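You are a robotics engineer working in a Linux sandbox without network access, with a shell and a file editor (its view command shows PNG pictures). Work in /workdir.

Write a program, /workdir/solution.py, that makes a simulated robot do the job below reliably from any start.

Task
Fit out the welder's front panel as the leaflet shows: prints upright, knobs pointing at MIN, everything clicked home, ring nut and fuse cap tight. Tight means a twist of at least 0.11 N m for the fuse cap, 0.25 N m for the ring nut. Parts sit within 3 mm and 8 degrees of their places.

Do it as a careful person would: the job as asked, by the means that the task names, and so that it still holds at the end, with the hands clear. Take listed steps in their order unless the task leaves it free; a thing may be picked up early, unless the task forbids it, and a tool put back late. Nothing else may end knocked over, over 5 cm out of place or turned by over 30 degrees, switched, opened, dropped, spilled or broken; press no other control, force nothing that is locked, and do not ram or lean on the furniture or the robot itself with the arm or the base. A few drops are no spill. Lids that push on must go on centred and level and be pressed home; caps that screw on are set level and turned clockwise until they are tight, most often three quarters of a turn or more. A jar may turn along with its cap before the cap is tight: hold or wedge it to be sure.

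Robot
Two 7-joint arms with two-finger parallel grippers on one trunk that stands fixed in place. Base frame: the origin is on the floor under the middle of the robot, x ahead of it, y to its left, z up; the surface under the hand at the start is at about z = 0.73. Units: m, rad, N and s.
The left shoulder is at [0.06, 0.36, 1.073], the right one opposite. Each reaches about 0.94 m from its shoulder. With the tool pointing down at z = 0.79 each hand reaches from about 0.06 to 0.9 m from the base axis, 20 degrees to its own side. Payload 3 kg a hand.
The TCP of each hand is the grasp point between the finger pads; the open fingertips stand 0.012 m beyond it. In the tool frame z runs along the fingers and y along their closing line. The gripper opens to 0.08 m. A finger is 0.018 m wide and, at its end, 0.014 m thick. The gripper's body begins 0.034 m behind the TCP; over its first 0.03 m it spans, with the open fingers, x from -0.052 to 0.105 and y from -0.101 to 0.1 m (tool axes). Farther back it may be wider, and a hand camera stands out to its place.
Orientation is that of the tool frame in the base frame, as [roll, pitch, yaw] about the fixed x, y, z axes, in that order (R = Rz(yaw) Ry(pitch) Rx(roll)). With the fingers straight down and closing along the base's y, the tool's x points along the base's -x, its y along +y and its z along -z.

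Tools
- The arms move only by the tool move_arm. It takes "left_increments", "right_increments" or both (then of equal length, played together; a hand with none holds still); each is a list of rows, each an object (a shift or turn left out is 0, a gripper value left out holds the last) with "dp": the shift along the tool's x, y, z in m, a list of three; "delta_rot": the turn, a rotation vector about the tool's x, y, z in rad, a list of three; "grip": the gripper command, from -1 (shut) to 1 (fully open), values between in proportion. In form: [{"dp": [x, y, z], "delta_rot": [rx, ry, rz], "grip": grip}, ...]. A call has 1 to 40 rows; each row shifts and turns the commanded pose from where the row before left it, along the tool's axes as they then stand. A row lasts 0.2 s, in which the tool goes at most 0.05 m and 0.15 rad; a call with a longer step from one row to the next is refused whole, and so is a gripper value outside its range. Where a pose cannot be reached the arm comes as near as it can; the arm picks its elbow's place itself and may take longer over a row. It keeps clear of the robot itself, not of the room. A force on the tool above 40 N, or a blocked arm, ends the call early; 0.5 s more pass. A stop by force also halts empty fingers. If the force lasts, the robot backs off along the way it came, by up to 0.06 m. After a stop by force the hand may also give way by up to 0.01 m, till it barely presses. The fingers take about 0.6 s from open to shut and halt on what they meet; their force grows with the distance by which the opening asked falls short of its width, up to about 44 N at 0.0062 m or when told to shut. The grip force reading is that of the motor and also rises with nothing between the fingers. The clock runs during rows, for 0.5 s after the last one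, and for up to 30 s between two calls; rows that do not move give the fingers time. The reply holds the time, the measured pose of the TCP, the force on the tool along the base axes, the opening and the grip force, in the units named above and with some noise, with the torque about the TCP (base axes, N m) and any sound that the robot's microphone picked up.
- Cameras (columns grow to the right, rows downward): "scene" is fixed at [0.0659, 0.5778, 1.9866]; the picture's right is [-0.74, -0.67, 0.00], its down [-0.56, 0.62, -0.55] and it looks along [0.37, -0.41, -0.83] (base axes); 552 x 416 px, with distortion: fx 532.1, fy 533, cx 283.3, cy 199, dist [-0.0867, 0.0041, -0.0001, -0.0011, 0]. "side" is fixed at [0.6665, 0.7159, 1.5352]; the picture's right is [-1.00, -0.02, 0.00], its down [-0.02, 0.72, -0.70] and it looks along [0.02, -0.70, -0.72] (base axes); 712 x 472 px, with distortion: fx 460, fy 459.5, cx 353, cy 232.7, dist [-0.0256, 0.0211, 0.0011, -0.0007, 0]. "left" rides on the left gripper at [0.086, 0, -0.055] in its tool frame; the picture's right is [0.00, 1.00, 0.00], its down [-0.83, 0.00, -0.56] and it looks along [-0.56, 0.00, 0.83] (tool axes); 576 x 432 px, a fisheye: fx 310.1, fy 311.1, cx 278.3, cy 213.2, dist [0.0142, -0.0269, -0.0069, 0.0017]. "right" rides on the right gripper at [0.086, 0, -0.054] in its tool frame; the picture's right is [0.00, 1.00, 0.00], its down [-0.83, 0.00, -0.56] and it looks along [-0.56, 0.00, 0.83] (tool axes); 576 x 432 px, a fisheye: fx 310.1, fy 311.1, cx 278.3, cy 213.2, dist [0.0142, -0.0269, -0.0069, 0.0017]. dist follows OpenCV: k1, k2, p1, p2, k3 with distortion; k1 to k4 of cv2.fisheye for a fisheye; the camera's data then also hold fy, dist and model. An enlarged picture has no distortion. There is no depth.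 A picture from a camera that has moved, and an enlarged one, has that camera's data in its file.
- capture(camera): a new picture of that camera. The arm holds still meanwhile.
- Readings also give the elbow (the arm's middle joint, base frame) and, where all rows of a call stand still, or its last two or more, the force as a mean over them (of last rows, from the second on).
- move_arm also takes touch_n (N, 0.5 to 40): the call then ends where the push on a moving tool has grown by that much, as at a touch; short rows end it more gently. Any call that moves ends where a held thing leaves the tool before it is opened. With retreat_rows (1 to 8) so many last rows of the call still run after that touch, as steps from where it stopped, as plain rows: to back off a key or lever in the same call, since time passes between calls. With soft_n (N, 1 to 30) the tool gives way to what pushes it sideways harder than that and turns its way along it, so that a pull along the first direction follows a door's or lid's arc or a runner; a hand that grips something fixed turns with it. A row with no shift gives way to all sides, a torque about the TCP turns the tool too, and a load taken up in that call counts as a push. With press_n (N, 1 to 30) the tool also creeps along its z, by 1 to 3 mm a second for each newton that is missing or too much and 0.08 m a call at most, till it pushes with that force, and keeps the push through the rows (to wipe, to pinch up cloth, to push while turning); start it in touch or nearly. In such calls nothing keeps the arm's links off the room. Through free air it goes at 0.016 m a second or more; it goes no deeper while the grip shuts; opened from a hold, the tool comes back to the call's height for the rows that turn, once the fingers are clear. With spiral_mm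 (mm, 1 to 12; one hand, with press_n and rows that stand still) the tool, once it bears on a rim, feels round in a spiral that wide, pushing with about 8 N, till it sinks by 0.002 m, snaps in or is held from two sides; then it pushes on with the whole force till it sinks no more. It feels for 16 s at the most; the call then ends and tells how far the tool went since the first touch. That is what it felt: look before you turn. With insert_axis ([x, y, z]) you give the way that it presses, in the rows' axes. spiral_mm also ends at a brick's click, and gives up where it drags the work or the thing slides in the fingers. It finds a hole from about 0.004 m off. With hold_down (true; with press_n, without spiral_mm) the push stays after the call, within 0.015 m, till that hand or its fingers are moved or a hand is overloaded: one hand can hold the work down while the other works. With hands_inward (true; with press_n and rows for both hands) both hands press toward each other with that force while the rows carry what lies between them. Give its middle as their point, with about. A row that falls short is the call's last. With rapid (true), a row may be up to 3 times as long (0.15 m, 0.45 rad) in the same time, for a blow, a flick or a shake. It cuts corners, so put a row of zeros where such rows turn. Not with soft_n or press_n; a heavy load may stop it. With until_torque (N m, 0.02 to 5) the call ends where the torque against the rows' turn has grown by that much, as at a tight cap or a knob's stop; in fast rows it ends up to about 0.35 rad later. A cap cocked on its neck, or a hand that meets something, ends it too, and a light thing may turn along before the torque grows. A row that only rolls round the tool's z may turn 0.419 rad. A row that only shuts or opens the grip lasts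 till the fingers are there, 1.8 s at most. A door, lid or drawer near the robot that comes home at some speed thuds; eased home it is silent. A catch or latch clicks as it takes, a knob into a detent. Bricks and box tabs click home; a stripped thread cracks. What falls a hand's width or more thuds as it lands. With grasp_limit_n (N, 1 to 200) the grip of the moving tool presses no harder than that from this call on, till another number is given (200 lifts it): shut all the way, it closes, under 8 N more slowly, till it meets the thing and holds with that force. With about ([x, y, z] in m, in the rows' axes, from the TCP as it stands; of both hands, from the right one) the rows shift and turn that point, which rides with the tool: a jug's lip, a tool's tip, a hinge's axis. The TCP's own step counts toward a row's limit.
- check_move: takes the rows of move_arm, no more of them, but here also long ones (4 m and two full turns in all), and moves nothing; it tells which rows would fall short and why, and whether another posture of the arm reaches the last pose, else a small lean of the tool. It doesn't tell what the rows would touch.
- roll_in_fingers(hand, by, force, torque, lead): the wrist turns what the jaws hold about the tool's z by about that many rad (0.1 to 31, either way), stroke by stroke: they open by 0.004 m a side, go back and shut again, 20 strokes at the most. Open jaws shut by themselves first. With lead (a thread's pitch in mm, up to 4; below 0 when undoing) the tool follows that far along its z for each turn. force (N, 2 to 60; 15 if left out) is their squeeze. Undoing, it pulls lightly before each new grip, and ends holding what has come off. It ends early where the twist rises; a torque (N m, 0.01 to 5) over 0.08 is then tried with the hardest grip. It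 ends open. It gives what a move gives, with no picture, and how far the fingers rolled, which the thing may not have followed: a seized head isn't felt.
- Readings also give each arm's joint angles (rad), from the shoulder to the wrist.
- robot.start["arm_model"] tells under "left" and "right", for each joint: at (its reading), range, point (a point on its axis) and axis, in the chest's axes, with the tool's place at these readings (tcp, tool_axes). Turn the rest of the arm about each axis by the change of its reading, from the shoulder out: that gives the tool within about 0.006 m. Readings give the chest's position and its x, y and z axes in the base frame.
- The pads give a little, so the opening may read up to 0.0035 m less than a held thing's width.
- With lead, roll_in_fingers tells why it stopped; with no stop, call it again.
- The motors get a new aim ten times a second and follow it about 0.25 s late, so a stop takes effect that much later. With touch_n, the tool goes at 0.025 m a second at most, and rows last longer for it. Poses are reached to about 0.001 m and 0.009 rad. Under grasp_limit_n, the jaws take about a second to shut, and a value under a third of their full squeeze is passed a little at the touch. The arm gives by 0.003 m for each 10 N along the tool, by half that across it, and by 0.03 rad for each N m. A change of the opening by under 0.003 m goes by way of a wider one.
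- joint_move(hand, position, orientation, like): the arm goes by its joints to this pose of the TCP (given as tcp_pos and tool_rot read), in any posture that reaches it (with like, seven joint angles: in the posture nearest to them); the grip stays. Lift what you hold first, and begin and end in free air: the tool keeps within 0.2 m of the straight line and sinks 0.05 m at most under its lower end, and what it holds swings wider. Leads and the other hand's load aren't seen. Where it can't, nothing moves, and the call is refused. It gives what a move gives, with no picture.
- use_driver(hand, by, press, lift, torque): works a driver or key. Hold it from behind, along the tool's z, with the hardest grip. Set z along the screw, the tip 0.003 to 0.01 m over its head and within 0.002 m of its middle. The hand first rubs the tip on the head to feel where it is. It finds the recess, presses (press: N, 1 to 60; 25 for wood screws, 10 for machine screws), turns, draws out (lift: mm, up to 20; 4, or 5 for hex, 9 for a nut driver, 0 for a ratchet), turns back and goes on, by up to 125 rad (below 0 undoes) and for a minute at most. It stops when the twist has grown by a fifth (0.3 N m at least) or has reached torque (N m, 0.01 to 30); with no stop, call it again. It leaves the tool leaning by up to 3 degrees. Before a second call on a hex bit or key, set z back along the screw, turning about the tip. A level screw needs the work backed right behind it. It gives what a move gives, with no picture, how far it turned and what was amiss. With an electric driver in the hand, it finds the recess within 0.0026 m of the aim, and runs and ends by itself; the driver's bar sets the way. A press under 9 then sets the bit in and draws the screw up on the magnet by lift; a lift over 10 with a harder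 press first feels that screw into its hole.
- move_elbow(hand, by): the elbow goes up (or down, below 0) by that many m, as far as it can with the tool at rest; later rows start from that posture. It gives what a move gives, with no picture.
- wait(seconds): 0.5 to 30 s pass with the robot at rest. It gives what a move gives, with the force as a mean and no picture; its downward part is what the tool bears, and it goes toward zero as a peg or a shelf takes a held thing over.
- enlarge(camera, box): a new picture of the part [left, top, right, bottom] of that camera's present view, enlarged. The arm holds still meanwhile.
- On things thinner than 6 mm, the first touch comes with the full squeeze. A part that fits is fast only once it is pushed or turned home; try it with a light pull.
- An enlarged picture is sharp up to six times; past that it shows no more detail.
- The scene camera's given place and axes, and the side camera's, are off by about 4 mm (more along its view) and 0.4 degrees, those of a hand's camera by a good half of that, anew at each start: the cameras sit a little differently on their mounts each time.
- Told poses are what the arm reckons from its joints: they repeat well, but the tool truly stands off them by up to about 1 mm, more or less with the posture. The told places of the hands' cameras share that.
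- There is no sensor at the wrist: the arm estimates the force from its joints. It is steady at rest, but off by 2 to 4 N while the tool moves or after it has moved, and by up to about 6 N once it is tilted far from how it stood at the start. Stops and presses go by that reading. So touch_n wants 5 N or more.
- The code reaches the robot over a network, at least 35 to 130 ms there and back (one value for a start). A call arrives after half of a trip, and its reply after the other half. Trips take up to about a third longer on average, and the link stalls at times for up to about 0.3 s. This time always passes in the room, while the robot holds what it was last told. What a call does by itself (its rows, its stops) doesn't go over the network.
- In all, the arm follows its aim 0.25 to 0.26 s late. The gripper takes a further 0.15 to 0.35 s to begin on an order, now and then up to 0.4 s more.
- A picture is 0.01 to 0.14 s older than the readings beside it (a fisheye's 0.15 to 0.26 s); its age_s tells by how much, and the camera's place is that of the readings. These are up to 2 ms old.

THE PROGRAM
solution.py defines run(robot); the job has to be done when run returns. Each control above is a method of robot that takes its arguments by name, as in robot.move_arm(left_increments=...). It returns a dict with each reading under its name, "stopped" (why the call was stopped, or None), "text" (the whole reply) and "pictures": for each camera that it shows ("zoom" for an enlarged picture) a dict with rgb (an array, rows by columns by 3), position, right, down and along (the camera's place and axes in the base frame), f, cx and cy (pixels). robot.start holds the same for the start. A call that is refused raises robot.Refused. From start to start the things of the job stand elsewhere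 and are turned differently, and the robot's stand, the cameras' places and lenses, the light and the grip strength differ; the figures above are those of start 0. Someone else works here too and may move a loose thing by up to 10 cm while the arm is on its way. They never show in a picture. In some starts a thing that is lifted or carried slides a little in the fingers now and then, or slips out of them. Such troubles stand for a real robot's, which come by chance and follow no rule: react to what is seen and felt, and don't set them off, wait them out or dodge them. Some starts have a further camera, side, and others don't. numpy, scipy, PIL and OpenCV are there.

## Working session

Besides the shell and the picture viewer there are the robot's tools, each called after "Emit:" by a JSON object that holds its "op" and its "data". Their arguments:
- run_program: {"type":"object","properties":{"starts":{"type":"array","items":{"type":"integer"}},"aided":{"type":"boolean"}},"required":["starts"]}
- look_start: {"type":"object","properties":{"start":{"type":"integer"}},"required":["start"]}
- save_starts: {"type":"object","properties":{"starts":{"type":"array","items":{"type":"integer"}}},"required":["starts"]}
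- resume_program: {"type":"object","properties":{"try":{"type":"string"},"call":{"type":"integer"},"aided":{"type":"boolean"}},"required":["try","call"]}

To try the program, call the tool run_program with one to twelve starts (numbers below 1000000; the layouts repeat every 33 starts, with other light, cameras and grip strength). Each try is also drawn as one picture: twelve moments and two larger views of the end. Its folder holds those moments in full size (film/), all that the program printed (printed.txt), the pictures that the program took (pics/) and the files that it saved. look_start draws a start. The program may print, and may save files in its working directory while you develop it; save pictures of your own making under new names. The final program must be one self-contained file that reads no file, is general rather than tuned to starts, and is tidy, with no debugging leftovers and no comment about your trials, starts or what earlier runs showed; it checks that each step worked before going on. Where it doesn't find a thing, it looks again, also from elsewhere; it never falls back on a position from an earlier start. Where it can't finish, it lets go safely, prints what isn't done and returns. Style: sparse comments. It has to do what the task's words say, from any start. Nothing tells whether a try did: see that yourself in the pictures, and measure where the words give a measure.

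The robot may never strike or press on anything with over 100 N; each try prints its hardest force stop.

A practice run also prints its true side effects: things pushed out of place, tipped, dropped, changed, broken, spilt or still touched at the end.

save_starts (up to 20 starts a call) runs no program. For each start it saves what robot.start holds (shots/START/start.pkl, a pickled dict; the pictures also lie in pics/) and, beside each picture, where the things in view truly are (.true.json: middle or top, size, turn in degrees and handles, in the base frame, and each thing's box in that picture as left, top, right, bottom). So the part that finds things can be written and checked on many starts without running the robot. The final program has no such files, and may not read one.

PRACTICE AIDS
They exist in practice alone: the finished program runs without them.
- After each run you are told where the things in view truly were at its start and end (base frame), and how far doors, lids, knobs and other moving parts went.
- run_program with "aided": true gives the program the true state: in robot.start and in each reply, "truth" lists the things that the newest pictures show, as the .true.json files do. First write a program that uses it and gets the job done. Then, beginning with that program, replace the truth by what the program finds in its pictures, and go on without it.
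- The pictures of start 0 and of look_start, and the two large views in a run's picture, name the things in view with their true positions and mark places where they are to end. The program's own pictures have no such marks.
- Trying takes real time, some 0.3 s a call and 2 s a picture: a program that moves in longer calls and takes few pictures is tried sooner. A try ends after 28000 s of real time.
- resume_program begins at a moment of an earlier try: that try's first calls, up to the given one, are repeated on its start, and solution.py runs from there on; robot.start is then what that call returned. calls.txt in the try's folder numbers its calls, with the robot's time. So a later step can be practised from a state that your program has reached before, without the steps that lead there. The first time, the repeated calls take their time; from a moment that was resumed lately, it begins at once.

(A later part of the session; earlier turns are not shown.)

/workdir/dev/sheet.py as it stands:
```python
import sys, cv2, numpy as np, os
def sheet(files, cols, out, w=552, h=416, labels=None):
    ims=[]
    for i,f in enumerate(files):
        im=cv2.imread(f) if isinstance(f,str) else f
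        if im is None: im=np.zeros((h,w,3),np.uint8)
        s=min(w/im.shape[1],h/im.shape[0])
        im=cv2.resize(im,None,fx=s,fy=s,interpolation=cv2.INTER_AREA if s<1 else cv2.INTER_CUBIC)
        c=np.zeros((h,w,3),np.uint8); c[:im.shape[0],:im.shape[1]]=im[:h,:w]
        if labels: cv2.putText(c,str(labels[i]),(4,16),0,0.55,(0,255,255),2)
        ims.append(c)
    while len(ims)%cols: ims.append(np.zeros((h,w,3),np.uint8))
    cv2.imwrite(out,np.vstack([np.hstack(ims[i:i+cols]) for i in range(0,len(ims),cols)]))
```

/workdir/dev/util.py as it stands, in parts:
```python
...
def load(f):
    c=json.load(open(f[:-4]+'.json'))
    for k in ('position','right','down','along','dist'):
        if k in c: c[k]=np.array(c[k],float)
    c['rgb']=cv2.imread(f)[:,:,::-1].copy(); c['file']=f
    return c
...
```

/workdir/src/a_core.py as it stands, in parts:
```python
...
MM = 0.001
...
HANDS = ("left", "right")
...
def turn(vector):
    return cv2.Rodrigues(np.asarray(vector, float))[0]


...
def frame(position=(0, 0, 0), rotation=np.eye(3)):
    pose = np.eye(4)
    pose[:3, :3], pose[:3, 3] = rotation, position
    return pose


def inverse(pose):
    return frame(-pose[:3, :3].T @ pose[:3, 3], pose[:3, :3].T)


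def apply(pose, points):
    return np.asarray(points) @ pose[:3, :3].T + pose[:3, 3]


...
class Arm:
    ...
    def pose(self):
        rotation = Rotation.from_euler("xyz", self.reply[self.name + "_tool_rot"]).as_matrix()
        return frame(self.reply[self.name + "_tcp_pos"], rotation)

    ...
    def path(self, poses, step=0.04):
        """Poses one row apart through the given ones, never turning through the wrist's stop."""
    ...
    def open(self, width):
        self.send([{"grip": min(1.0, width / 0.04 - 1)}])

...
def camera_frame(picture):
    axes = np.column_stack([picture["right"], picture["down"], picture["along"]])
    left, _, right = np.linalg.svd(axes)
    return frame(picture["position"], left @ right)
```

Emit:
{"op": "run_program", "data": {"starts": [33,35,37,38,39,50,51,52,53,57,59,60], "aided": true}}

```text
start 33: the program ran to its end; ended at 49 s after 42 calls; force stops 0; side effects: none; picture: runs/011_start33/film.png
truly, at the start (base frame, m): insulating bush middle [0.579, -0.497, 0.741], turned 100.0 degrees; torch connector middle [0.521, -0.253, 0.748], turned 121.0 degrees; panel fuse middle [0.625, -0.324, 0.75], turned -85.0 degrees; volt meter middle [0.516, 0.024, 0.742], turned 73.0 degrees; amp meter middle [0.789, 0.029, 0.747], turned -177.0 degrees; gas rocker middle [0.498, 0.334, 0.745], turned -20.0 degrees; power rocker middle [0.851, 0.372, 0.745], turned 32.0 degrees; voltage knob middle [0.594, 0.161, 0.763], turned -1.0 degrees; speed knob middle [0.596, 0.318, 0.763], turned -91.0 degrees; ready lens middle [0.554, -0.351, 0.745], turned -150.0 degrees; overheat lens middle [0.462, -0.425, 0.745], turned -9.0 degrees; minus terminal middle [0.874, 0.205, 0.745], turned 99.0 degrees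; plus terminal middle [0.492, 0.174, 0.745], turned 43.0 degrees; ring nut middle [0.766, -0.343, 0.765], turned -85.0 degrees; fuse cap middle [0.642, -0.408, 0.765], turned -69.0 degrees; control parts board middle [0.667, 0.238, 0.742], turned -91.0 degrees
truly, at the end (base frame, m): insulating bush middle [0.579, -0.497, 0.741], turned 100.0 degrees; torch connector middle [0.521, -0.253, 0.748], turned 121.0 degrees; panel fuse middle [0.625, -0.324, 0.75], turned -85.0 degrees; volt meter middle [0.516, 0.024, 0.742], turned 73.0 degrees; amp meter middle [0.789, 0.029, 0.747], turned -177.0 degrees; gas rocker middle [0.498, 0.334, 0.745], turned -20.0 degrees; power rocker middle [0.851, 0.372, 0.745], turned 32.0 degrees; voltage knob middle [0.594, 0.161, 0.763], turned -1.0 degrees; speed knob middle [0.596, 0.318, 0.763], turned -91.0 degrees; ready lens middle [0.554, -0.351, 0.745], turned -150.0 degrees; overheat lens middle [0.462, -0.425, 0.745], turned -9.0 degrees; minus terminal middle [0.874, 0.205, 0.745], turned 99.0 degrees; plus terminal middle [0.492, 0.174, 0.745], turned 43.0 degrees; ring nut middle [0.766, -0.343, 0.765], turned -85.0 degrees; fuse cap middle [0.642, -0.408, 0.765], turned -69.0 degrees; relay middle [0.572, 0.484, 0.752], turned -90.0 degrees

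start 35: the program ran to its end; ended at 51 s after 42 calls; force stops 0; side effects: none; picture: runs/011_start35/film.png
truly, at the start (base frame, m): insulating bush middle [0.611, -0.535, 0.741], turned -93.0 degrees; torch connector middle [0.7, -0.32, 0.754], turned -90.0 degrees; panel fuse middle [0.638, -0.334, 0.75], turned -90.0 degrees; volt meter middle [0.449, 0.22, 0.742], turned 165.0 degrees; amp meter middle [0.421, -0.013, 0.742], turned 151.0 degrees; gas rocker middle [0.663, 0.371, 0.745], turned -15.0 degrees; power rocker middle [0.843, 0.062, 0.745], turned -83.0 degrees; voltage knob middle [0.628, 0.152, 0.763], turned 0.0 degrees; speed knob middle [0.628, 0.309, 0.763], turned -90.0 degrees; ready lens middle [0.577, -0.267, 0.745], turned -115.0 degrees; overheat lens middle [0.507, -0.202, 0.745], turned 21.0 degrees; minus terminal middle [0.527, -0.011, 0.745], turned -100.0 degrees; plus terminal middle [0.846, 0.18, 0.745], turned 117.0 degrees; ring nut middle [0.777, -0.364, 0.765], turned -90.0 degrees; fuse cap middle [0.638, -0.44, 0.765], turned -90.0 degrees; control parts board middle [0.7, 0.23, 0.742], turned -90.0 degrees
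truly, at the end (base frame, m): insulating bush middle [0.611, -0.535, 0.741], turned -93.0 degrees; torch connector middle [0.7, -0.32, 0.754], turned -90.0 degrees; panel fuse middle [0.638, -0.334, 0.75], turned -90.0 degrees; volt meter middle [0.449, 0.22, 0.742], turned 165.0 degrees; amp meter middle [0.421, -0.013, 0.742], turned 151.0 degrees; gas rocker middle [0.663, 0.371, 0.745], turned -15.0 degrees; power rocker middle [0.843, 0.062, 0.745], turned -83.0 degrees; voltage knob middle [0.628, 0.152, 0.763], turned 0.0 degrees; speed knob middle [0.628, 0.309, 0.763], turned -90.0 degrees; ready lens middle [0.577, -0.267, 0.745], turned -115.0 degrees; overheat lens middle [0.507, -0.202, 0.745], turned 21.0 degrees; minus terminal middle [0.527, -0.011, 0.745], turned -100.0 degrees; plus terminal middle [0.846, 0.18, 0.745], turned 117.0 degrees; ring nut middle [0.777, -0.364, 0.765], turned -90.0 degrees; fuse cap middle [0.638, -0.44, 0.765], turned -90.0 degrees; relay middle [0.622, 0.484, 0.752], turned -90.0 degrees

start 37: the program ran to its end; ended at 45 s after 42 calls; force stops 3, the hardest at 40 N; side effects: none; picture: runs/011_start37/film.png
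truly, at the start (base frame, m): insulating bush middle [0.594, -0.234, 0.741], turned -177.0 degrees; torch connector middle [0.555, -0.478, 0.748], turned 153.0 degrees; panel fuse middle [0.679, -0.267, 0.75], turned -96.0 degrees; volt meter middle [0.868, 0.343, 0.742], turned 84.0 degrees; amp meter middle [0.691, 0.457, 0.742], turned -146.0 degrees; gas rocker middle [0.862, 0.113, 0.742], turned 175.0 degrees; power rocker middle [0.848, 0.247, 0.745], turned -116.0 degrees; voltage knob middle [0.621, 0.163, 0.744], turned -178.0 degrees; speed knob middle [0.628, 0.359, 0.763], turned -90.0 degrees; ready lens middle [0.611, -0.286, 0.745], turned 5.0 degrees; overheat lens middle [0.535, -0.313, 0.745], turned 131.0 degrees; minus terminal middle [0.517, 0.054, 0.745], turned 19.0 degrees; plus terminal middle [0.495, 0.245, 0.745], turned 135.0 degrees; ring nut middle [0.814, -0.31, 0.765], turned -96.0 degrees; fuse cap middle [0.669, -0.373, 0.765], turned -96.0 degrees; control parts board middle [0.7, 0.28, 0.742], turned -90.0 degrees
truly, at the end (base frame, m): insulating bush middle [0.594, -0.234, 0.741], turned -177.0 degrees; torch connector middle [0.555, -0.478, 0.748], turned 153.0 degrees; panel fuse middle [0.679, -0.267, 0.75], turned -96.0 degrees; volt meter middle [0.868, 0.343, 0.742], turned 84.0 degrees; amp meter middle [0.691, 0.457, 0.742], turned -146.0 degrees; gas rocker middle [0.862, 0.113, 0.742], turned 175.0 degrees; power rocker middle [0.848, 0.247, 0.745], turned -116.0 degrees; voltage knob middle [0.621, 0.163, 0.744], turned -178.0 degrees; speed knob middle [0.628, 0.359, 0.763], turned -90.0 degrees; ready lens middle [0.611, -0.286, 0.745], turned 5.0 degrees; overheat lens middle [0.535, -0.313, 0.745],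 turned 131.0 degrees; minus terminal middle [0.517, 0.054, 0.745], turned 19.0 degrees; plus terminal middle [0.495, 0.245, 0.745], turned 135.0 degrees; ring nut middle [0.814, -0.31, 0.765], turned -96.0 degrees; fuse cap middle [0.669, -0.373, 0.765], turned -96.0 degrees; relay middle [0.622, 0.534, 0.752], turned -90.0 degrees
short right 0.43 0.53 [-0.186  0.031  0.069]
short right 0.56 0.53 [-0.306  0.03   0.054]
short right 0.68 0.53 [-0.413  0.03   0.038]

start 38: the program ran to its end; ended at 49 s after 42 calls; force stops 0; side effects: none; picture: runs/011_start38/film.png
truly, at the start (base frame, m): insulating bush middle [0.407, -0.554, 0.741], turned -31.0 degrees; torch connector middle [0.85, -0.43, 0.748], turned 129.0 degrees; panel fuse middle [0.573, -0.43, 0.75], turned -89.0 degrees; volt meter middle [0.507, -0.195, 0.744], turned -104.0 degrees; amp meter middle [0.435, 0.159, 0.742], turned -106.0 degrees; gas rocker middle [0.499, 0.029, 0.745], turned 38.0 degrees; power rocker middle [0.867, 0.167, 0.745], turned 137.0 degrees; voltage knob middle [0.574, 0.006, 0.743], turned -166.0 degrees; speed knob middle [0.577, 0.136, 0.763], turned -34.0 degrees; ready lens middle [0.418, -0.265, 0.745], turned -1.0 degrees; overheat lens middle [0.426, -0.498, 0.745], turned -154.0 degrees; minus terminal middle [0.848, 0.11, 0.745], turned 110.0 degrees; plus terminal middle [0.891, 0.23, 0.745], turned 153.0 degrees; ring nut middle [0.696, -0.463, 0.765], turned 167.0 degrees; fuse cap middle [0.574, -0.537, 0.765], turned -89.0 degrees; torch parts board middle [0.65, -0.459, 0.742], turned -89.0 degrees
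truly, at the end (base frame, m): insulating bush middle [0.407, -0.554, 0.741], turned -31.0 degrees; torch connector middle [0.85, -0.43, 0.748], turned 129.0 degrees; volt meter middle [0.507, -0.195, 0.744], turned -104.0 degrees; amp meter middle [0.435, 0.159, 0.742], turned -106.0 degrees; gas rocker middle [0.499, 0.029, 0.745], turned 38.0 degrees; power rocker middle [0.867, 0.167, 0.745], turned 137.0 degrees; voltage knob middle [0.574, 0.006, 0.743], turned -166.0 degrees; speed knob middle [0.577, 0.136, 0.763], turned -34.0 degrees; ready lens middle [0.418, -0.265, 0.745], turned -1.0 degrees; overheat lens middle [0.426, -0.498, 0.745], turned -154.0 degrees; minus terminal middle [0.848, 0.11, 0.745], turned 110.0 degrees; plus terminal middle [0.891, 0.23, 0.745], turned 153.0 degrees; ring nut middle [0.696, -0.463, 0.765], turned 167.0 degrees; fuse cap middle [0.574, -0.537, 0.765], turned -89.0 degrees; cartridge fuse middle [0.572, 0.542, 0.756], turned -90.0 degrees; terminal plug middle [0.572, 0.461, 0.748], turned -90.0 degrees

start 39: the program ran to its end; ended at 46 s after 42 calls; force stops 0; side effects: none; picture: runs/011_start39/film.png
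truly, at the start (base frame, m): insulating bush middle [0.637, -0.54, 0.741], turned 37.0 degrees; torch connector middle [0.454, -0.285, 0.748], turned -121.0 degrees; panel fuse middle [0.574, -0.339, 0.75], turned -90.0 degrees; volt meter middle [0.523, -0.089, 0.746], turned -125.0 degrees; amp meter middle [0.897, 0.256, 0.742], turned -30.0 degrees; gas rocker middle [0.561, 0.382, 0.745], turned 58.0 degrees; power rocker middle [0.809, 0.234, 0.745], turned 98.0 degrees; voltage knob middle [0.579, 0.098, 0.743], turned 28.0 degrees; speed knob middle [0.59, 0.236, 0.763], turned -22.0 degrees; ready lens middle [0.498, -0.025, 0.745], turned -55.0 degrees; overheat lens middle [0.839, -0.318, 0.745], turned 25.0 degrees; minus terminal middle [0.39, 0.2, 0.745], turned -37.0 degrees; plus terminal middle [0.444, 0.131, 0.745], turned 0.0 degrees; ring nut middle [0.712, -0.37, 0.765], turned -90.0 degrees; fuse cap middle [0.574, -0.446, 0.765], turned -90.0 degrees; control parts board middle [0.65, 0.23, 0.742], turned -90.0 degrees
truly, at the end (base frame, m): insulating bush middle [0.637, -0.54, 0.741], turned 37.0 degrees; torch connector middle [0.454, -0.285, 0.748], turned -121.0 degrees; volt meter middle [0.523, -0.089, 0.746], turned -125.0 degrees; amp meter middle [0.897, 0.256, 0.742], turned -30.0 degrees; gas rocker middle [0.561, 0.382, 0.745], turned 58.0 degrees; power rocker middle [0.809, 0.234, 0.745], turned 98.0 degrees; voltage knob middle [0.579, 0.098, 0.743], turned 28.0 degrees; speed knob middle [0.59, 0.236, 0.763], turned -22.0 degrees; ready lens middle [0.498, -0.025, 0.745], turned -55.0 degrees; overheat lens middle [0.839, -0.318, 0.745], turned 25.0 degrees; minus terminal middle [0.39, 0.2, 0.745], turned -37.0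 degrees; plus terminal middle [0.444, 0.131, 0.745], turned 0.0 degrees; ring nut middle [0.712, -0.37, 0.765], turned -90.0 degrees; fuse cap middle [0.574, -0.446, 0.765], turned -90.0 degrees; relay middle [0.572, 0.484, 0.752], turned -90.0 degrees; terminal plug middle [0.572, 0.561, 0.748], turned -90.0 degrees

start 50: the program ran to its end; ended at 49 s after 42 calls; force stops 3, the hardest at 40 N; side effects: none; picture: runs/011_start50/film.png
truly, at the start (base frame, m): insulating bush middle [0.421, -0.207, 0.741], turned -103.0 degrees; torch connector middle [0.806, -0.289, 0.748], turned -153.0 degrees; panel fuse middle [0.574, -0.289, 0.75], turned -90.0 degrees; volt meter middle [0.551, 0.457, 0.742], turned -14.0 degrees; amp meter middle [0.639, 0.446, 0.742], turned 4.0 degrees; gas rocker middle [0.762, 0.39, 0.745], turned 166.0 degrees; power rocker middle [0.855, 0.287, 0.745], turned 67.0 degrees; voltage knob middle [0.519, 0.199, 0.763], turned -3.0 degrees; speed knob middle [0.527, 0.284, 0.763], turned -94.0 degrees; ready lens middle [0.801, -0.203, 0.745], turned -38.0 degrees; overheat lens middle [0.794, -0.164, 0.738], turned -57.0 degrees; minus terminal middle [0.778, 0.197, 0.745], turned 86.0 degrees; plus terminal middle [0.498, 0.048, 0.745], turned 62.0 degrees; ring nut middle [0.7, -0.327, 0.765], turned 158.0 degrees; fuse cap middle [0.574, -0.396, 0.765], turned -90.0 degrees; torch parts board middle [0.65, -0.32, 0.742], turned -90.0 degrees
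truly, at the end (base frame, m): insulating bush middle [0.421, -0.207, 0.741], turned -103.0 degrees; torch connector middle [0.806, -0.289, 0.748], turned -153.0 degrees; panel fuse middle [0.574, -0.289, 0.75], turned -90.0 degrees; volt meter middle [0.551, 0.457, 0.742], turned -14.0 degrees; amp meter middle [0.639, 0.446, 0.742], turned 4.0 degrees; gas rocker middle [0.762, 0.39, 0.745], turned 166.0 degrees; power rocker middle [0.855, 0.287, 0.745], turned 67.0 degrees; voltage knob middle [0.519, 0.199, 0.763], turned -3.0 degrees; speed knob middle [0.527, 0.284, 0.763], turned -94.0 degrees; ready lens middle [0.801, -0.203, 0.745], turned -38.0 degrees; overheat lens middle [0.794, -0.164, 0.738], turned -57.0 degrees; minus terminal middle [0.778, 0.197, 0.745], turned 86.0 degrees; plus terminal middle [0.498, 0.048, 0.745], turned 62.0 degrees; ring nut middle [0.7, -0.327, 0.765], turned 158.0 degrees; fuse cap middle [0.574, -0.396, 0.765], turned -90.0 degrees; relay middle [0.572, 0.534, 0.752], turned -90.0 degrees
short right 0.43 0.53 [-0.181  0.031  0.07 ]
short right 0.56 0.53 [-0.311  0.03   0.056]
short right 0.68 0.53 [-0.425  0.03   0.041]

start 51: the program ran to its end; ended at 49 s after 42 calls; force stops 0; side effects: none; picture: runs/011_start51/film.png
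truly, at the start (base frame, m): insulating bush middle [0.514, -0.187, 0.741], turned 108.0 degrees; torch connector middle [0.499, -0.092, 0.748], turned 18.0 degrees; panel fuse middle [0.642, -0.359, 0.75], turned -89.0 degrees; volt meter middle [0.536, 0.329, 0.742], turned -30.0 degrees; amp meter middle [0.929, 0.235, 0.742], turned 21.0 degrees; gas rocker middle [0.727, 0.108, 0.752], turned -55.0 degrees; power rocker middle [0.465, 0.016, 0.745], turned 10.0 degrees; voltage knob middle [0.628, 0.152, 0.763], turned 0.0 degrees; speed knob middle [0.617, 0.328, 0.763], turned -35.0 degrees; ready lens middle [0.559, -0.241, 0.745], turned 160.0 degrees; overheat lens middle [0.455, -0.287, 0.745], turned 153.0 degrees; minus terminal middle [0.533, 0.04, 0.745], turned -59.0 degrees; plus terminal middle [0.51, 0.238, 0.745], turned 51.0 degrees; ring nut middle [0.781, -0.388, 0.765], turned -89.0 degrees; fuse cap middle [0.657, -0.466, 0.765], turned -156.0 degrees; control parts board middle [0.7, 0.23, 0.742], turned -90.0 degrees
truly, at the end (base frame, m): insulating bush middle [0.514, -0.187, 0.741], turned 108.0 degrees; torch connector middle [0.499, -0.092, 0.748], turned 18.0 degrees; panel fuse middle [0.642, -0.359, 0.75], turned -89.0 degrees; volt meter middle [0.536, 0.329, 0.742], turned -30.0 degrees; amp meter middle [0.929, 0.235, 0.742], turned 21.0 degrees; gas rocker middle [0.727, 0.108, 0.752], turned -55.0 degrees; power rocker middle [0.465, 0.016, 0.745], turned 10.0 degrees; voltage knob middle [0.628, 0.152, 0.763], turned 0.0 degrees; speed knob middle [0.617, 0.328, 0.763], turned -35.0 degrees; ready lens middle [0.559, -0.241, 0.745], turned 160.0 degrees; overheat lens middle [0.455, -0.287, 0.745], turned 153.0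 degrees; minus terminal middle [0.533, 0.04, 0.745], turned -59.0 degrees; plus terminal middle [0.51, 0.238, 0.745], turned 51.0 degrees; ring nut middle [0.781, -0.388, 0.765], turned -89.0 degrees; fuse cap middle [0.657, -0.466, 0.765], turned -156.0 degrees; relay middle [0.622, 0.484, 0.752], turned -90.0 degrees

start 52: the program ran to its end; ended at 42 s after 42 calls; force stops 0; side effects: none; picture: runs/011_start52/film.png
truly, at the start (base frame, m): insulating bush middle [0.483, -0.323, 0.741], turned 166.0 degrees; torch connector middle [0.536, -0.437, 0.748], turned 6.0 degrees; panel fuse middle [0.662, -0.466, 0.75], turned -85.0 degrees; volt meter middle [0.887, 0.08, 0.742], turned 159.0 degrees; amp meter middle [0.898, 0.227, 0.742], turned -146.0 degrees; gas rocker middle [0.823, 0.179, 0.745], turned -168.0 degrees; power rocker middle [0.65, 0.288, 0.745], turned -89.0 degrees; voltage knob middle [0.63, -0.006, 0.747], turned 142.0 degrees; speed knob middle [0.61, 0.191, 0.763], turned -87.0 degrees; ready lens middle [0.739, -0.652, 0.745], turned -139.0 degrees; overheat lens middle [0.674, -0.349, 0.745], turned 18.0 degrees; minus terminal middle [0.523, 0.052, 0.745], turned -106.0 degrees; plus terminal middle [0.496, -0.225, 0.745], turned -176.0 degrees; ring nut middle [0.817, -0.501, 0.765], turned -19.0 degrees; fuse cap middle [0.671, -0.572, 0.765], turned -85.0 degrees; control parts board middle [0.686, 0.117, 0.742], turned -87.0 degrees
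truly, at the end (base frame, m): insulating bush middle [0.483, -0.323, 0.741], turned 166.0 degrees; torch connector middle [0.536, -0.437, 0.748], turned 6.0 degrees; volt meter middle [0.887, 0.08, 0.742], turned 159.0 degrees; amp meter middle [0.898, 0.227, 0.742], turned -146.0 degrees; gas rocker middle [0.823, 0.179, 0.745], turned -168.0 degrees; power rocker middle [0.65, 0.288, 0.745], turned -89.0 degrees; voltage knob middle [0.63, -0.006, 0.747], turned 142.0 degrees; speed knob middle [0.61, 0.191, 0.763], turned -87.0 degrees; ready lens middle [0.739, -0.652, 0.745], turned -139.0 degrees; overheat lens middle [0.674, -0.349, 0.745], turned 18.0 degrees; minus terminal middle [0.523, 0.052, 0.745], turned -106.0 degrees; plus terminal middle [0.496, -0.225, 0.745], turned -176.0 degrees; ring nut middle [0.817, -0.501, 0.765], turned -19.0 degrees; fuse cap middle [0.671, -0.572, 0.765], turned -85.0 degrees; cartridge fuse middle [0.622, 0.542, 0.756], turned -90.0 degrees; terminal plug middle [0.622, 0.461, 0.748], turned -90.0 degrees

start 53: the program ran to its end; ended at 46 s after 42 calls; force stops 0; side effects: none; picture: runs/011_start53/film.png
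truly, at the start (base frame, m): insulating bush middle [0.646, -0.571, 0.741], turned -158.0 degrees; torch connector middle [0.486, -0.211, 0.748], turned -101.0 degrees; panel fuse middle [0.624, -0.39, 0.75], turned -90.0 degrees; volt meter middle [0.531, 0.175, 0.742], turned 112.0 degrees; amp meter middle [0.44, 0.252, 0.742], turned 88.0 degrees; gas rocker middle [0.722, 0.342, 0.745], turned -41.0 degrees; power rocker middle [0.864, 0.181, 0.745], turned 82.0 degrees; voltage knob middle [0.628, 0.101, 0.763], turned 0.0 degrees; speed knob middle [0.606, 0.332, 0.739], turned 92.0 degrees; ready lens middle [0.827, -0.403, 0.745], turned -47.0 degrees; overheat lens middle [0.45, -0.503, 0.745], turned -168.0 degrees; minus terminal middle [0.893, 0.267, 0.745], turned -157.0 degrees; plus terminal middle [0.509, -0.026, 0.745], turned 177.0 degrees; ring nut middle [0.762, -0.42, 0.765], turned -90.0 degrees; fuse cap middle [0.624, -0.496, 0.765], turned -90.0 degrees; torch parts board middle [0.7, -0.42, 0.742], turned -90.0 degrees
truly, at the end (base frame, m): insulating bush middle [0.646, -0.571, 0.741], turned -158.0 degrees; torch connector middle [0.486, -0.211, 0.748], turned -101.0 degrees; volt meter middle [0.531, 0.175, 0.742], turned 112.0 degrees; amp meter middle [0.44, 0.252, 0.742], turned 88.0 degrees; gas rocker middle [0.722, 0.342, 0.745], turned -41.0 degrees; power rocker middle [0.864, 0.181, 0.745], turned 82.0 degrees; voltage knob middle [0.628, 0.101, 0.763], turned 0.0 degrees; speed knob middle [0.606, 0.332, 0.739], turned 92.0 degrees; ready lens middle [0.827, -0.403, 0.745], turned -47.0 degrees; overheat lens middle [0.45, -0.503, 0.745], turned -168.0 degrees; minus terminal middle [0.893, 0.267, 0.745], turned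 -157.0 degrees; plus terminal middle [0.509, -0.026, 0.745], turned 177.0 degrees; ring nut middle [0.762, -0.42, 0.765], turned -90.0 degrees; fuse cap middle [0.624, -0.496, 0.765], turned -90.0 degrees; terminal plug middle [0.622, 0.511, 0.748], turned -90.0 degrees; relay middle [0.622, 0.434, 0.752], turned -90.0 degrees

start 57: the program ran to its end; ended at 45 s after 42 calls; force stops 3, the hardest at 40 N; side effects: none; picture: runs/011_start57/film.png
truly, at the start (base frame, m): insulating bush middle [0.553, -0.383, 0.741], turned 25.0 degrees; torch connector middle [0.949, -0.362, 0.748], turned 90.0 degrees; panel fuse middle [0.627, -0.312, 0.75], turned -91.0 degrees; volt meter middle [0.521, 0.349, 0.742], turned -14.0 degrees; amp meter middle [0.608, 0.445, 0.742], turned -105.0 degrees; gas rocker middle [0.549, 0.21, 0.745], turned 115.0 degrees; power rocker middle [0.744, 0.456, 0.745], turned -103.0 degrees; voltage knob middle [0.628, 0.202, 0.763], turned 0.0 degrees; speed knob middle [0.628, 0.359, 0.763], turned -90.0 degrees; ready lens middle [0.533, 0.01, 0.745], turned 1.0 degrees; overheat lens middle [0.459, -0.091, 0.745], turned -164.0 degrees; minus terminal middle [0.823, 0.158, 0.745], turned 141.0 degrees; plus terminal middle [0.889, 0.42, 0.745], turned -37.0 degrees; ring nut middle [0.769, -0.322, 0.765], turned -19.0 degrees; fuse cap middle [0.628, -0.408, 0.765], turned -11.0 degrees; relay middle [0.622, 0.534, 0.752], turned -90.0 degrees
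truly, at the end (base frame, m): insulating bush middle [0.553, -0.383, 0.741], turned 25.0 degrees; torch connector middle [0.949, -0.362, 0.748], turned 90.0 degrees; panel fuse middle [0.627, -0.312, 0.75], turned -91.0 degrees; volt meter middle [0.521, 0.349, 0.742], turned -14.0 degrees; amp meter middle [0.608, 0.445, 0.742], turned -105.0 degrees; gas rocker middle [0.549, 0.21, 0.745], turned 115.0 degrees; power rocker middle [0.744, 0.456, 0.745], turned -103.0 degrees; voltage knob middle [0.628, 0.202, 0.763], turned 0.0 degrees; speed knob middle [0.628, 0.359, 0.763], turned -90.0 degrees; ready lens middle [0.533, 0.01, 0.745], turned 1.0 degrees; overheat lens middle [0.459, -0.091, 0.745], turned -164.0 degrees; minus terminal middle [0.823, 0.158, 0.745], turned 141.0 degrees; plus terminal middle [0.889, 0.42, 0.745], turned -37.0 degrees; ring nut middle [0.769, -0.322, 0.765], turned -19.0 degrees; fuse cap middle [0.628, -0.408, 0.765], turned -11.0 degrees; relay middle [0.622, 0.534, 0.752], turned -90.0 degrees
short right 0.43 0.53 [-0.171  0.03   0.063]
short right 0.56 0.53 [-0.28   0.029  0.045]
short right 0.68 0.53 [-0.404  0.029  0.03 ]

start 59: the program ran to its end; ended at 47 s after 42 calls; force stops 5, the hardest at 49 N; side effects: none; picture: runs/011_start59/film.png
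truly, at the start (base frame, m): insulating bush middle [0.79, -0.068, 0.745], turned -90.0 degrees; torch connector middle [0.424, -0.188, 0.748], turned -47.0 degrees; panel fuse middle [0.574, -0.239, 0.75], turned -90.0 degrees; volt meter middle [0.422, 0.37, 0.742], turned -159.0 degrees; amp meter middle [0.622, 0.495, 0.742], turned 104.0 degrees; gas rocker middle [0.877, 0.35, 0.745], turned -135.0 degrees; power rocker middle [0.745, 0.471, 0.745], turned 76.0 degrees; voltage knob middle [0.59, 0.249, 0.763], turned 1.0 degrees; speed knob middle [0.585, 0.331, 0.763], turned 153.0 degrees; ready lens middle [0.826, -0.251, 0.745], turned 178.0 degrees; overheat lens middle [0.485, -0.133, 0.745], turned 111.0 degrees; minus terminal middle [0.488, 0.27, 0.745], turned 134.0 degrees; plus terminal middle [0.431, 0.159, 0.745], turned -68.0 degrees; ring nut middle [0.712, -0.27, 0.765], turned -90.0 degrees; fuse cap middle [0.574, -0.346, 0.765], turned -90.0 degrees; torch parts board middle [0.65, -0.27, 0.742], turned -90.0 degrees
truly, at the end (base frame, m): insulating bush middle [0.79, -0.068, 0.745], turned -90.0 degrees; torch connector middle [0.424, -0.188, 0.748], turned -47.0 degrees; panel fuse middle [0.574, -0.239, 0.75], turned -90.0 degrees; volt meter middle [0.422, 0.37, 0.742], turned -159.0 degrees; amp meter middle [0.622, 0.495, 0.742], turned 104.0 degrees; gas rocker middle [0.877, 0.35, 0.745], turned -135.0 degrees; power rocker middle [0.745, 0.471, 0.745], turned 76.0 degrees; voltage knob middle [0.59, 0.249, 0.763], turned 1.0 degrees; speed knob middle [0.585, 0.331, 0.763], turned 153.0 degrees; ready lens middle [0.826, -0.251, 0.745], turned 178.0 degrees; overheat lens middle [0.485, -0.133, 0.745], turned 111.0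 degrees; minus terminal middle [0.488, 0.27, 0.745], turned 134.0 degrees; plus terminal middle [0.431, 0.159, 0.745], turned -68.0 degrees; ring nut middle [0.712, -0.27, 0.765], turned -90.0 degrees; fuse cap middle [0.574, -0.346, 0.765], turned -90.0 degrees; relay middle [0.572, 0.584, 0.752], turned -90.0 degrees
short right 0.43 0.53 [-0.127  0.08   0.061]
short right 0.56 0.53 [-0.265  0.08   0.049]
short right 0.68 0.53 [-0.379  0.079  0.032]

start 60: the program ran to its end; ended at 43 s after 42 calls; force stops 0; side effects: none; picture: runs/011_start60/film.png
truly, at the start (base frame, m): insulating bush middle [0.568, -0.24, 0.745], turned 171.0 degrees; torch connector middle [0.398, -0.173, 0.748], turned 7.0 degrees; panel fuse middle [0.619, -0.4, 0.75], turned -78.0 degrees; volt meter middle [0.919, 0.274, 0.742], turned -136.0 degrees; amp meter middle [0.792, 0.256, 0.742], turned -14.0 degrees; gas rocker middle [0.51, 0.325, 0.745], turned 122.0 degrees; power rocker middle [0.787, 0.101, 0.745], turned 59.0 degrees; voltage knob middle [0.578, 0.101, 0.744], turned 122.0 degrees; speed knob middle [0.578, 0.309, 0.763], turned -90.0 degrees; ready lens middle [0.519, 0.033, 0.745], turned 122.0 degrees; overheat lens middle [0.532, -0.355, 0.745], turned 4.0 degrees; minus terminal middle [0.43, 0.225, 0.745], turned 162.0 degrees; plus terminal middle [0.788, 0.163, 0.745], turned -20.0 degrees; ring nut middle [0.761, -0.401, 0.765], turned -78.0 degrees; fuse cap middle [0.641, -0.505, 0.765], turned -78.0 degrees; control parts board middle [0.65, 0.23, 0.742], turned -90.0 degrees
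truly, at the end (base frame, m): insulating bush middle [0.568, -0.24, 0.745], turned 171.0 degrees; torch connector middle [0.398, -0.173, 0.748], turned 7.0 degrees; volt meter middle [0.919, 0.274, 0.742], turned -136.0 degrees; amp meter middle [0.792, 0.256, 0.742], turned -14.0 degrees; gas rocker middle [0.51, 0.325, 0.745], turned 122.0 degrees; power rocker middle [0.787, 0.101, 0.745], turned 59.0 degrees; voltage knob middle [0.578, 0.101, 0.744], turned 122.0 degrees; speed knob middle [0.578, 0.309, 0.763], turned -90.0 degrees; ready lens middle [0.519, 0.033, 0.745], turned 122.0 degrees; overheat lens middle [0.532, -0.355, 0.745], turned 4.0 degrees; minus terminal middle [0.43, 0.225, 0.745], turned 162.0 degrees; plus terminal middle [0.788, 0.163, 0.745], turned -20.0 degrees; ring nut middle [0.761, -0.401, 0.765], turned -78.0 degrees; fuse cap middle [0.641, -0.505, 0.765], turned -78.0 degrees; relay middle [0.572, 0.484, 0.752], turned -90.0 degrees; terminal plug middle [0.572, 0.561, 0.748], turned -90.0 degrees
```

```bash
cd /workdir; head -12 runs/011_start59/calls.txt | cut -c1-260; ls runs/011_start59/film runs/011_start59/pics | tr '\n' ' '; python3 -c "
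import sys; sys.path.insert(0,'dev')
from sheet import sheet
import glob
fs=sorted(glob.glob('runs/011_start59/film/*'))
ps=sorted(glob.glob('runs/011_start59/pics/0*_right.png'))
sheet([fs[1],fs[7],'runs/011_start59/pics/000_scene.png',ps[0],ps[1],ps[5]],3,'view/a.png',576,432)
"
```

```text
1 0.8 s move_arm
2 3.0 s move_arm
3 3.9 s move_arm
4 6.9 s move_arm
5 8.7 s move_arm
6 8.8 s capture
7 10.3 s move_arm
8 10.4 s capture
9 11.8 s move_arm
10 12.0 s capture
11 13.8 s move_arm
12 14.0 s capture
runs/011_start59/film: 00_0s.png 01_7s.png 02_12s.png 03_12s.png 04_17s.png 05_22s.png 06_28s.png 07_35s.png 08_40s.png 09_40s.png 10_47s.png 11_47s.png  runs/011_start59/pics: 000_left.json 000_left.png 000_right.json 000_right.png 000_scene.json 000_scene.png 000_side.json 000_side.png 007_left.json 007_left.png 009_left.json 009_left.png 011_left.json 011_left.png 014_left.json 014_left.png 016_left.json 016_left.png 019_left.json 019_left.png 021_left.json 021_left.png 024_left.json 024_left.png 026_left.json 026_left.png 030_right.json 030_right.png 032_right.json 032_right.png 034_right.json 034_right.png 037_right.json 037_right.png 039_right.json 039_right.png 041_right.json 041_right.png 044_right.json 044_right.png 046_right.json 046_right.png 048_right.json 048_right.png 
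```

View /workdir/view/a.png

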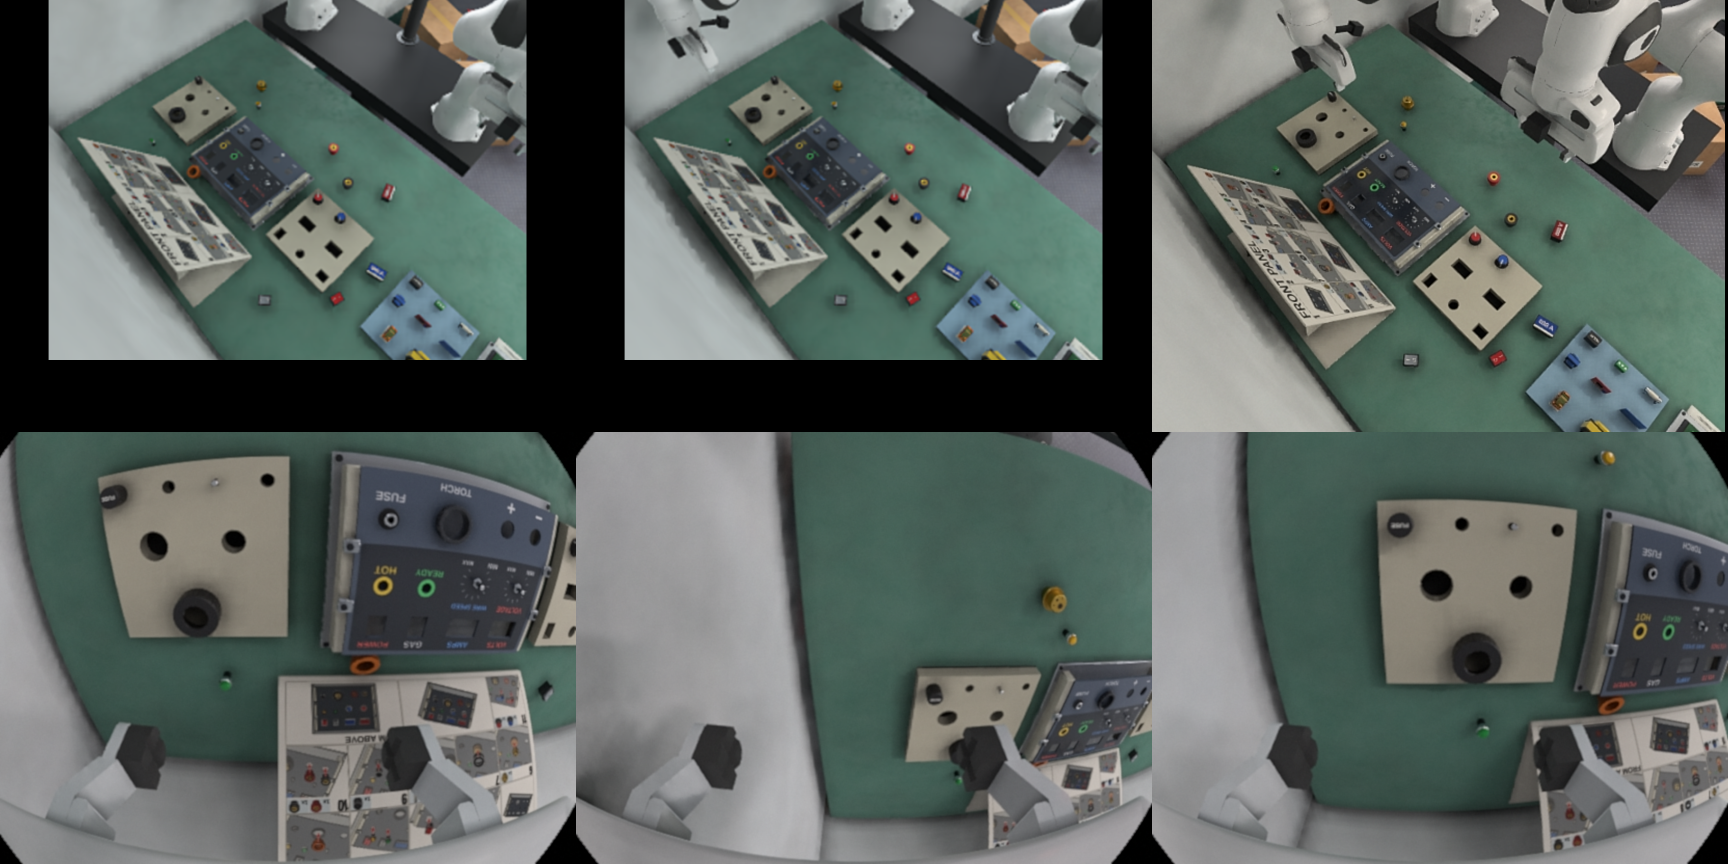

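```bash
cd /workdir
cat > src/b_view.py <<'EOF'


# ---------------------------------------------------------------- pictures

def corners(x, y, z):
    return np.array([[a, b, c] for a in x for b in y for c in z], float)


def finger_blocks(opening):
    """Convex pieces of the two fingers, as corner points in the tool frame."""
    blocks = []
    for side in (-1, 1):
        def level(z, half_width, inner, outer):
            return corners((-half_width, half_width), side * (opening / 2 / MM + np.array([inner, outer])), (z,))
        blocks.append(np.vstack([level(12, 9, 0, 12), level(-7, 9.5, 0, 17)]) * MM)
        blocks.append(np.vstack([level(-5, 10, 3, 17), level(-24, 11, 5, 27), level(-36, 11, -2, 28)]) * MM)
    return blocks


class View:
    """One picture with the place of its camera."""

    def __init__(self, picture, arm):
        self.arm, self.tool, self.opening = arm, arm.pose, arm.opening
        self.rgb = np.ascontiguousarray(picture["rgb"], np.uint8)
        self.told = camera_frame(picture)
        self.focal = np.array([picture["f"], picture.get("fy", picture["f"])])
        self.centre = np.array([picture["cx"], picture["cy"]]) - 0.4
        self.fisheye = picture["dist"] if picture.get("model") == "fisheye" else None
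        self.place(arm.correction)
        self.valid = self.unobstructed()

    def place(self, correction):
        self.pose = self.told @ frame(correction[:3], turn(correction[3:]))
        self.position = self.pose[:3, 3]

    def project(self, points):
        local = (np.asarray(points) - self.position) @ self.pose[:3, :3]
        return lens_pixels(local, self.focal, self.centre, self.fisheye)

    def rays(self, pixels):
        flat = (np.asarray(pixels, float) - self.centre) / self.focal
        depth = np.ones(flat.shape[:-1] + (1,))
        if self.fisheye is not None:
            seen = angle = np.linalg.norm(flat, axis=-1, keepdims=True) + 1e-9
            for _ in range(5):
                angle = seen / fisheye_stretch(angle, self.fisheye)
            flat, depth = flat / seen * np.sin(angle), np.cos(angle)
        return np.concatenate([flat, depth], -1) @ self.pose[:3, :3].T

    def on_level(self, pixels, z):
        rays = self.rays(pixels)
        return self.position + rays * ((z - self.position[2]) / np.minimum(rays[..., 2:], -1e-3))

    def unobstructed(self):
        height, width = self.rgb.shape[:2]
        valid = np.ones((height, width), np.uint8)
        if self.fisheye is not None:
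            rows, columns = np.ogrid[:height, :width]
            valid[np.hypot(columns - self.centre[0], rows - self.centre[1]) > 305] = 0
        palm = [corners((0.01, 0.034), (y, y + 0.02), (-0.05, -0.031)) for y in np.arange(-0.1, 0.09, 0.02)]
        for block in finger_blocks(self.opening) + palm:
            pixels = np.clip(self.project(apply(self.tool, block)), -3000, 3000)
            cv2.fillConvexPoly(valid, cv2.convexHull(pixels.astype(np.int32)), 0)
        margin = 2 * int(self.focal[0] * 0.012) + 1
        return cv2.erode(valid, np.ones((margin, margin), np.uint8)) if self.fisheye is not None else valid

    def resample(self, image, points):
        """The image's values at a grid of points, and where they are in view."""
        pixels = self.project(points).astype(np.float32)
        values = cv2.remap(image, pixels[..., 0], pixels[..., 1], cv2.INTER_LINEAR)
        return values, cv2.remap(self.valid, pixels[..., 0], pixels[..., 1], cv2.INTER_NEAREST) > 0


def fisheye_stretch(angle, k):
    square = angle * angle
    return 1 + square * (k[0] + square * (k[1] + square * (k[2] + square * k[3])))


def lens_pixels(local, focal, centre, fisheye):
    if fisheye is None:
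        return centre + focal * local[..., :2] / np.maximum(local[..., 2:], 1e-3)
    radius = np.linalg.norm(local[..., :2], axis=-1, keepdims=True) + 1e-9
    angle = np.minimum(np.arctan2(radius, local[..., 2:]), 1.3)
    return centre + focal * local[..., :2] / radius * angle * fisheye_stretch(angle, fisheye)


class Grid:
    """A level raster over the table: rows run along x, columns along y."""

    def __init__(self, x, y, cell):
        self.origin, self.cell = np.array([x[0], y[0]]), cell
        self.shape = round((x[1] - x[0]) / cell), round((y[1] - y[0]) / cell)

    def points(self, z):
        rows, columns = np.indices(self.shape)
        return self.at(np.stack([rows, columns], -1), z)

    def at(self, cells, z):
        xy = self.origin + np.asarray(cells) * self.cell
        return np.concatenate([xy, np.full(xy.shape[:-1] + (1,), z)], -1)

    def cells(self, points):
        return (np.asarray(points)[..., :2] - self.origin) / self.cell

    def fill(self, image, points, value):
        outline = cv2.convexHull(np.round(self.cells(points)[:, ::-1] * 16).astype(np.int32))
        cv2.fillConvexPoly(image, outline, value, shift=4)
EOF
cat > dev/off.py <<'EOF'
import sys,glob,json,pickle,os
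import numpy as np,cv2
sys.path.insert(0,'/workdir/dev')
from sheet import sheet
for f in sorted(glob.glob('/workdir/src/*.py')): exec(compile(open(f).read(),f,'exec'))
np.set_printoptions(precision=3,suppress=True,linewidth=170)
def loadpic(f):
    c=json.load(open(f[:-4]+'.json')); c['rgb']=cv2.imread(f)[:,:,::-1].copy(); return c
def files(run): return sorted(glob.glob(f'/workdir/runs/{run}/pics/*.png'),key=lambda f:int(f.split('/')[-1].split('_')[0]))
class Fake:
    def __init__(s,name): s.name=name; s.correction=np.zeros(6); s.opening=.08
def survey(start):
    run=f'011_start{start}'; log=pickle.load(open(f'/workdir/runs/{run}/log.pkl','rb'))
    fs=[f for f in files(run) if not f.split('/')[-1].startswith('000')]
    V=[];truth={}; arms={h:Fake(h) for h in HANDS}
    for f,r in zip(fs,log):
        h=f.split('_')[-1][:-4]; a=arms[h]
        a.pose=frame(r[h+'_tcp_pos'],Rotation.from_euler('xyz',r[h+'_tool_rot']).as_matrix()); a.opening=r[h+'_opening']
        V.append(View(loadpic(f),a)); truth.update({t['name']:t for t in r['truth']})
    return V,truth
STARTS=[33,35,37,38,39,50,51,52,53,57,59,60]
def save(im,f='a.png'): cv2.imwrite('/workdir/view/'+f,np.ascontiguousarray(im[...,::-1]) if im.ndim==3 else im)
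def up(im): return np.ascontiguousarray(im[::-1,::-1])
def tile(ims,cols):
    h=max(i.shape[0] for i in ims); w=max(i.shape[1] for i in ims); out=[]
    for i in ims:
        if i.ndim==2: i=np.dstack([i]*3)
        c=np.zeros((h,w,3),np.uint8); c[:i.shape[0],:i.shape[1]]=i; out.append(c)
    while len(out)%cols: out.append(np.zeros((h,w,3),np.uint8))
    return np.vstack([np.hstack(out[i:i+cols]) for i in range(0,len(out),cols)])
EOF
cat > /tmp/t.py <<'EOF'
exec(open('/workdir/dev/off.py').read())
ims=[]
for s in (35,37,38,39,50,52):
    V,T=survey(s); v=V[6]; im=v.rgb.copy(); im[v.valid==0]//=2; im[v.valid==0,0]+=60; ims.append(im)
save(tile(ims,3))
EOF
python3 /tmp/t.py
```

```text
Traceback (most recent call last):
  File "/tmp/t.py", line 4, in <module>
    V,T=survey(s); v=V[6]; im=v.rgb.copy(); im[v.valid==0]//=2; im[v.valid==0,0]+=60; ims.append(im)
        ~~~~~~^^^
  File "<string>", line 18, in survey
KeyError: 'left_tcp_pos'
```

View /workdir/view/a.png

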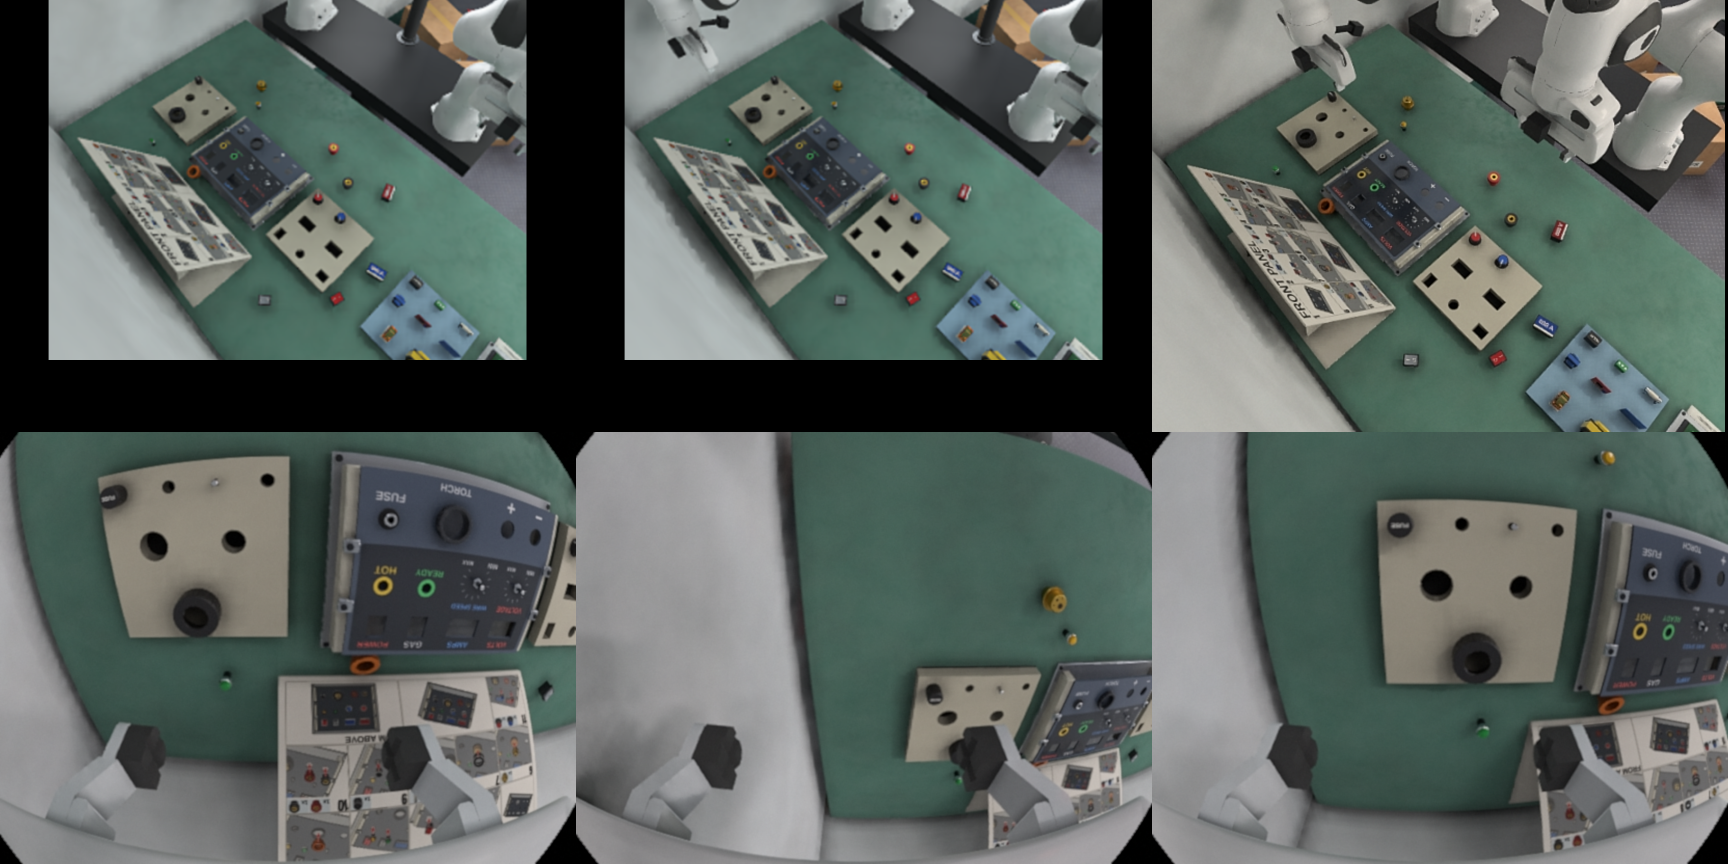

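```bash
cd /workdir; python3 - <<'EOF'
s=open('dev/off.py').read()
s=s.replace("""a.pose=frame(r[h+'_tcp_pos'],Rotation.from_euler('xyz',r[h+'_tool_rot']).as_matrix()); a.opening=r[h+'_opening']
        V.append(View(loadpic(f),a))""","""p=loadpic(f); a.pose=camera_frame(p)@inverse(MOUNT)
        V.append(View(p,a))""")
s=s.replace("class Fake:","MOUNT=frame([0.086,0,-0.0545],np.array([[0,1,0],[-0.8277,0,-0.5612],[-0.5612,0,0.8277]]).T)\nclass Fake:")
open('dev/off.py','w').write(s)
EOF
rm view/a.png; python3 /tmp/t.py
```

```text
(no output)
```

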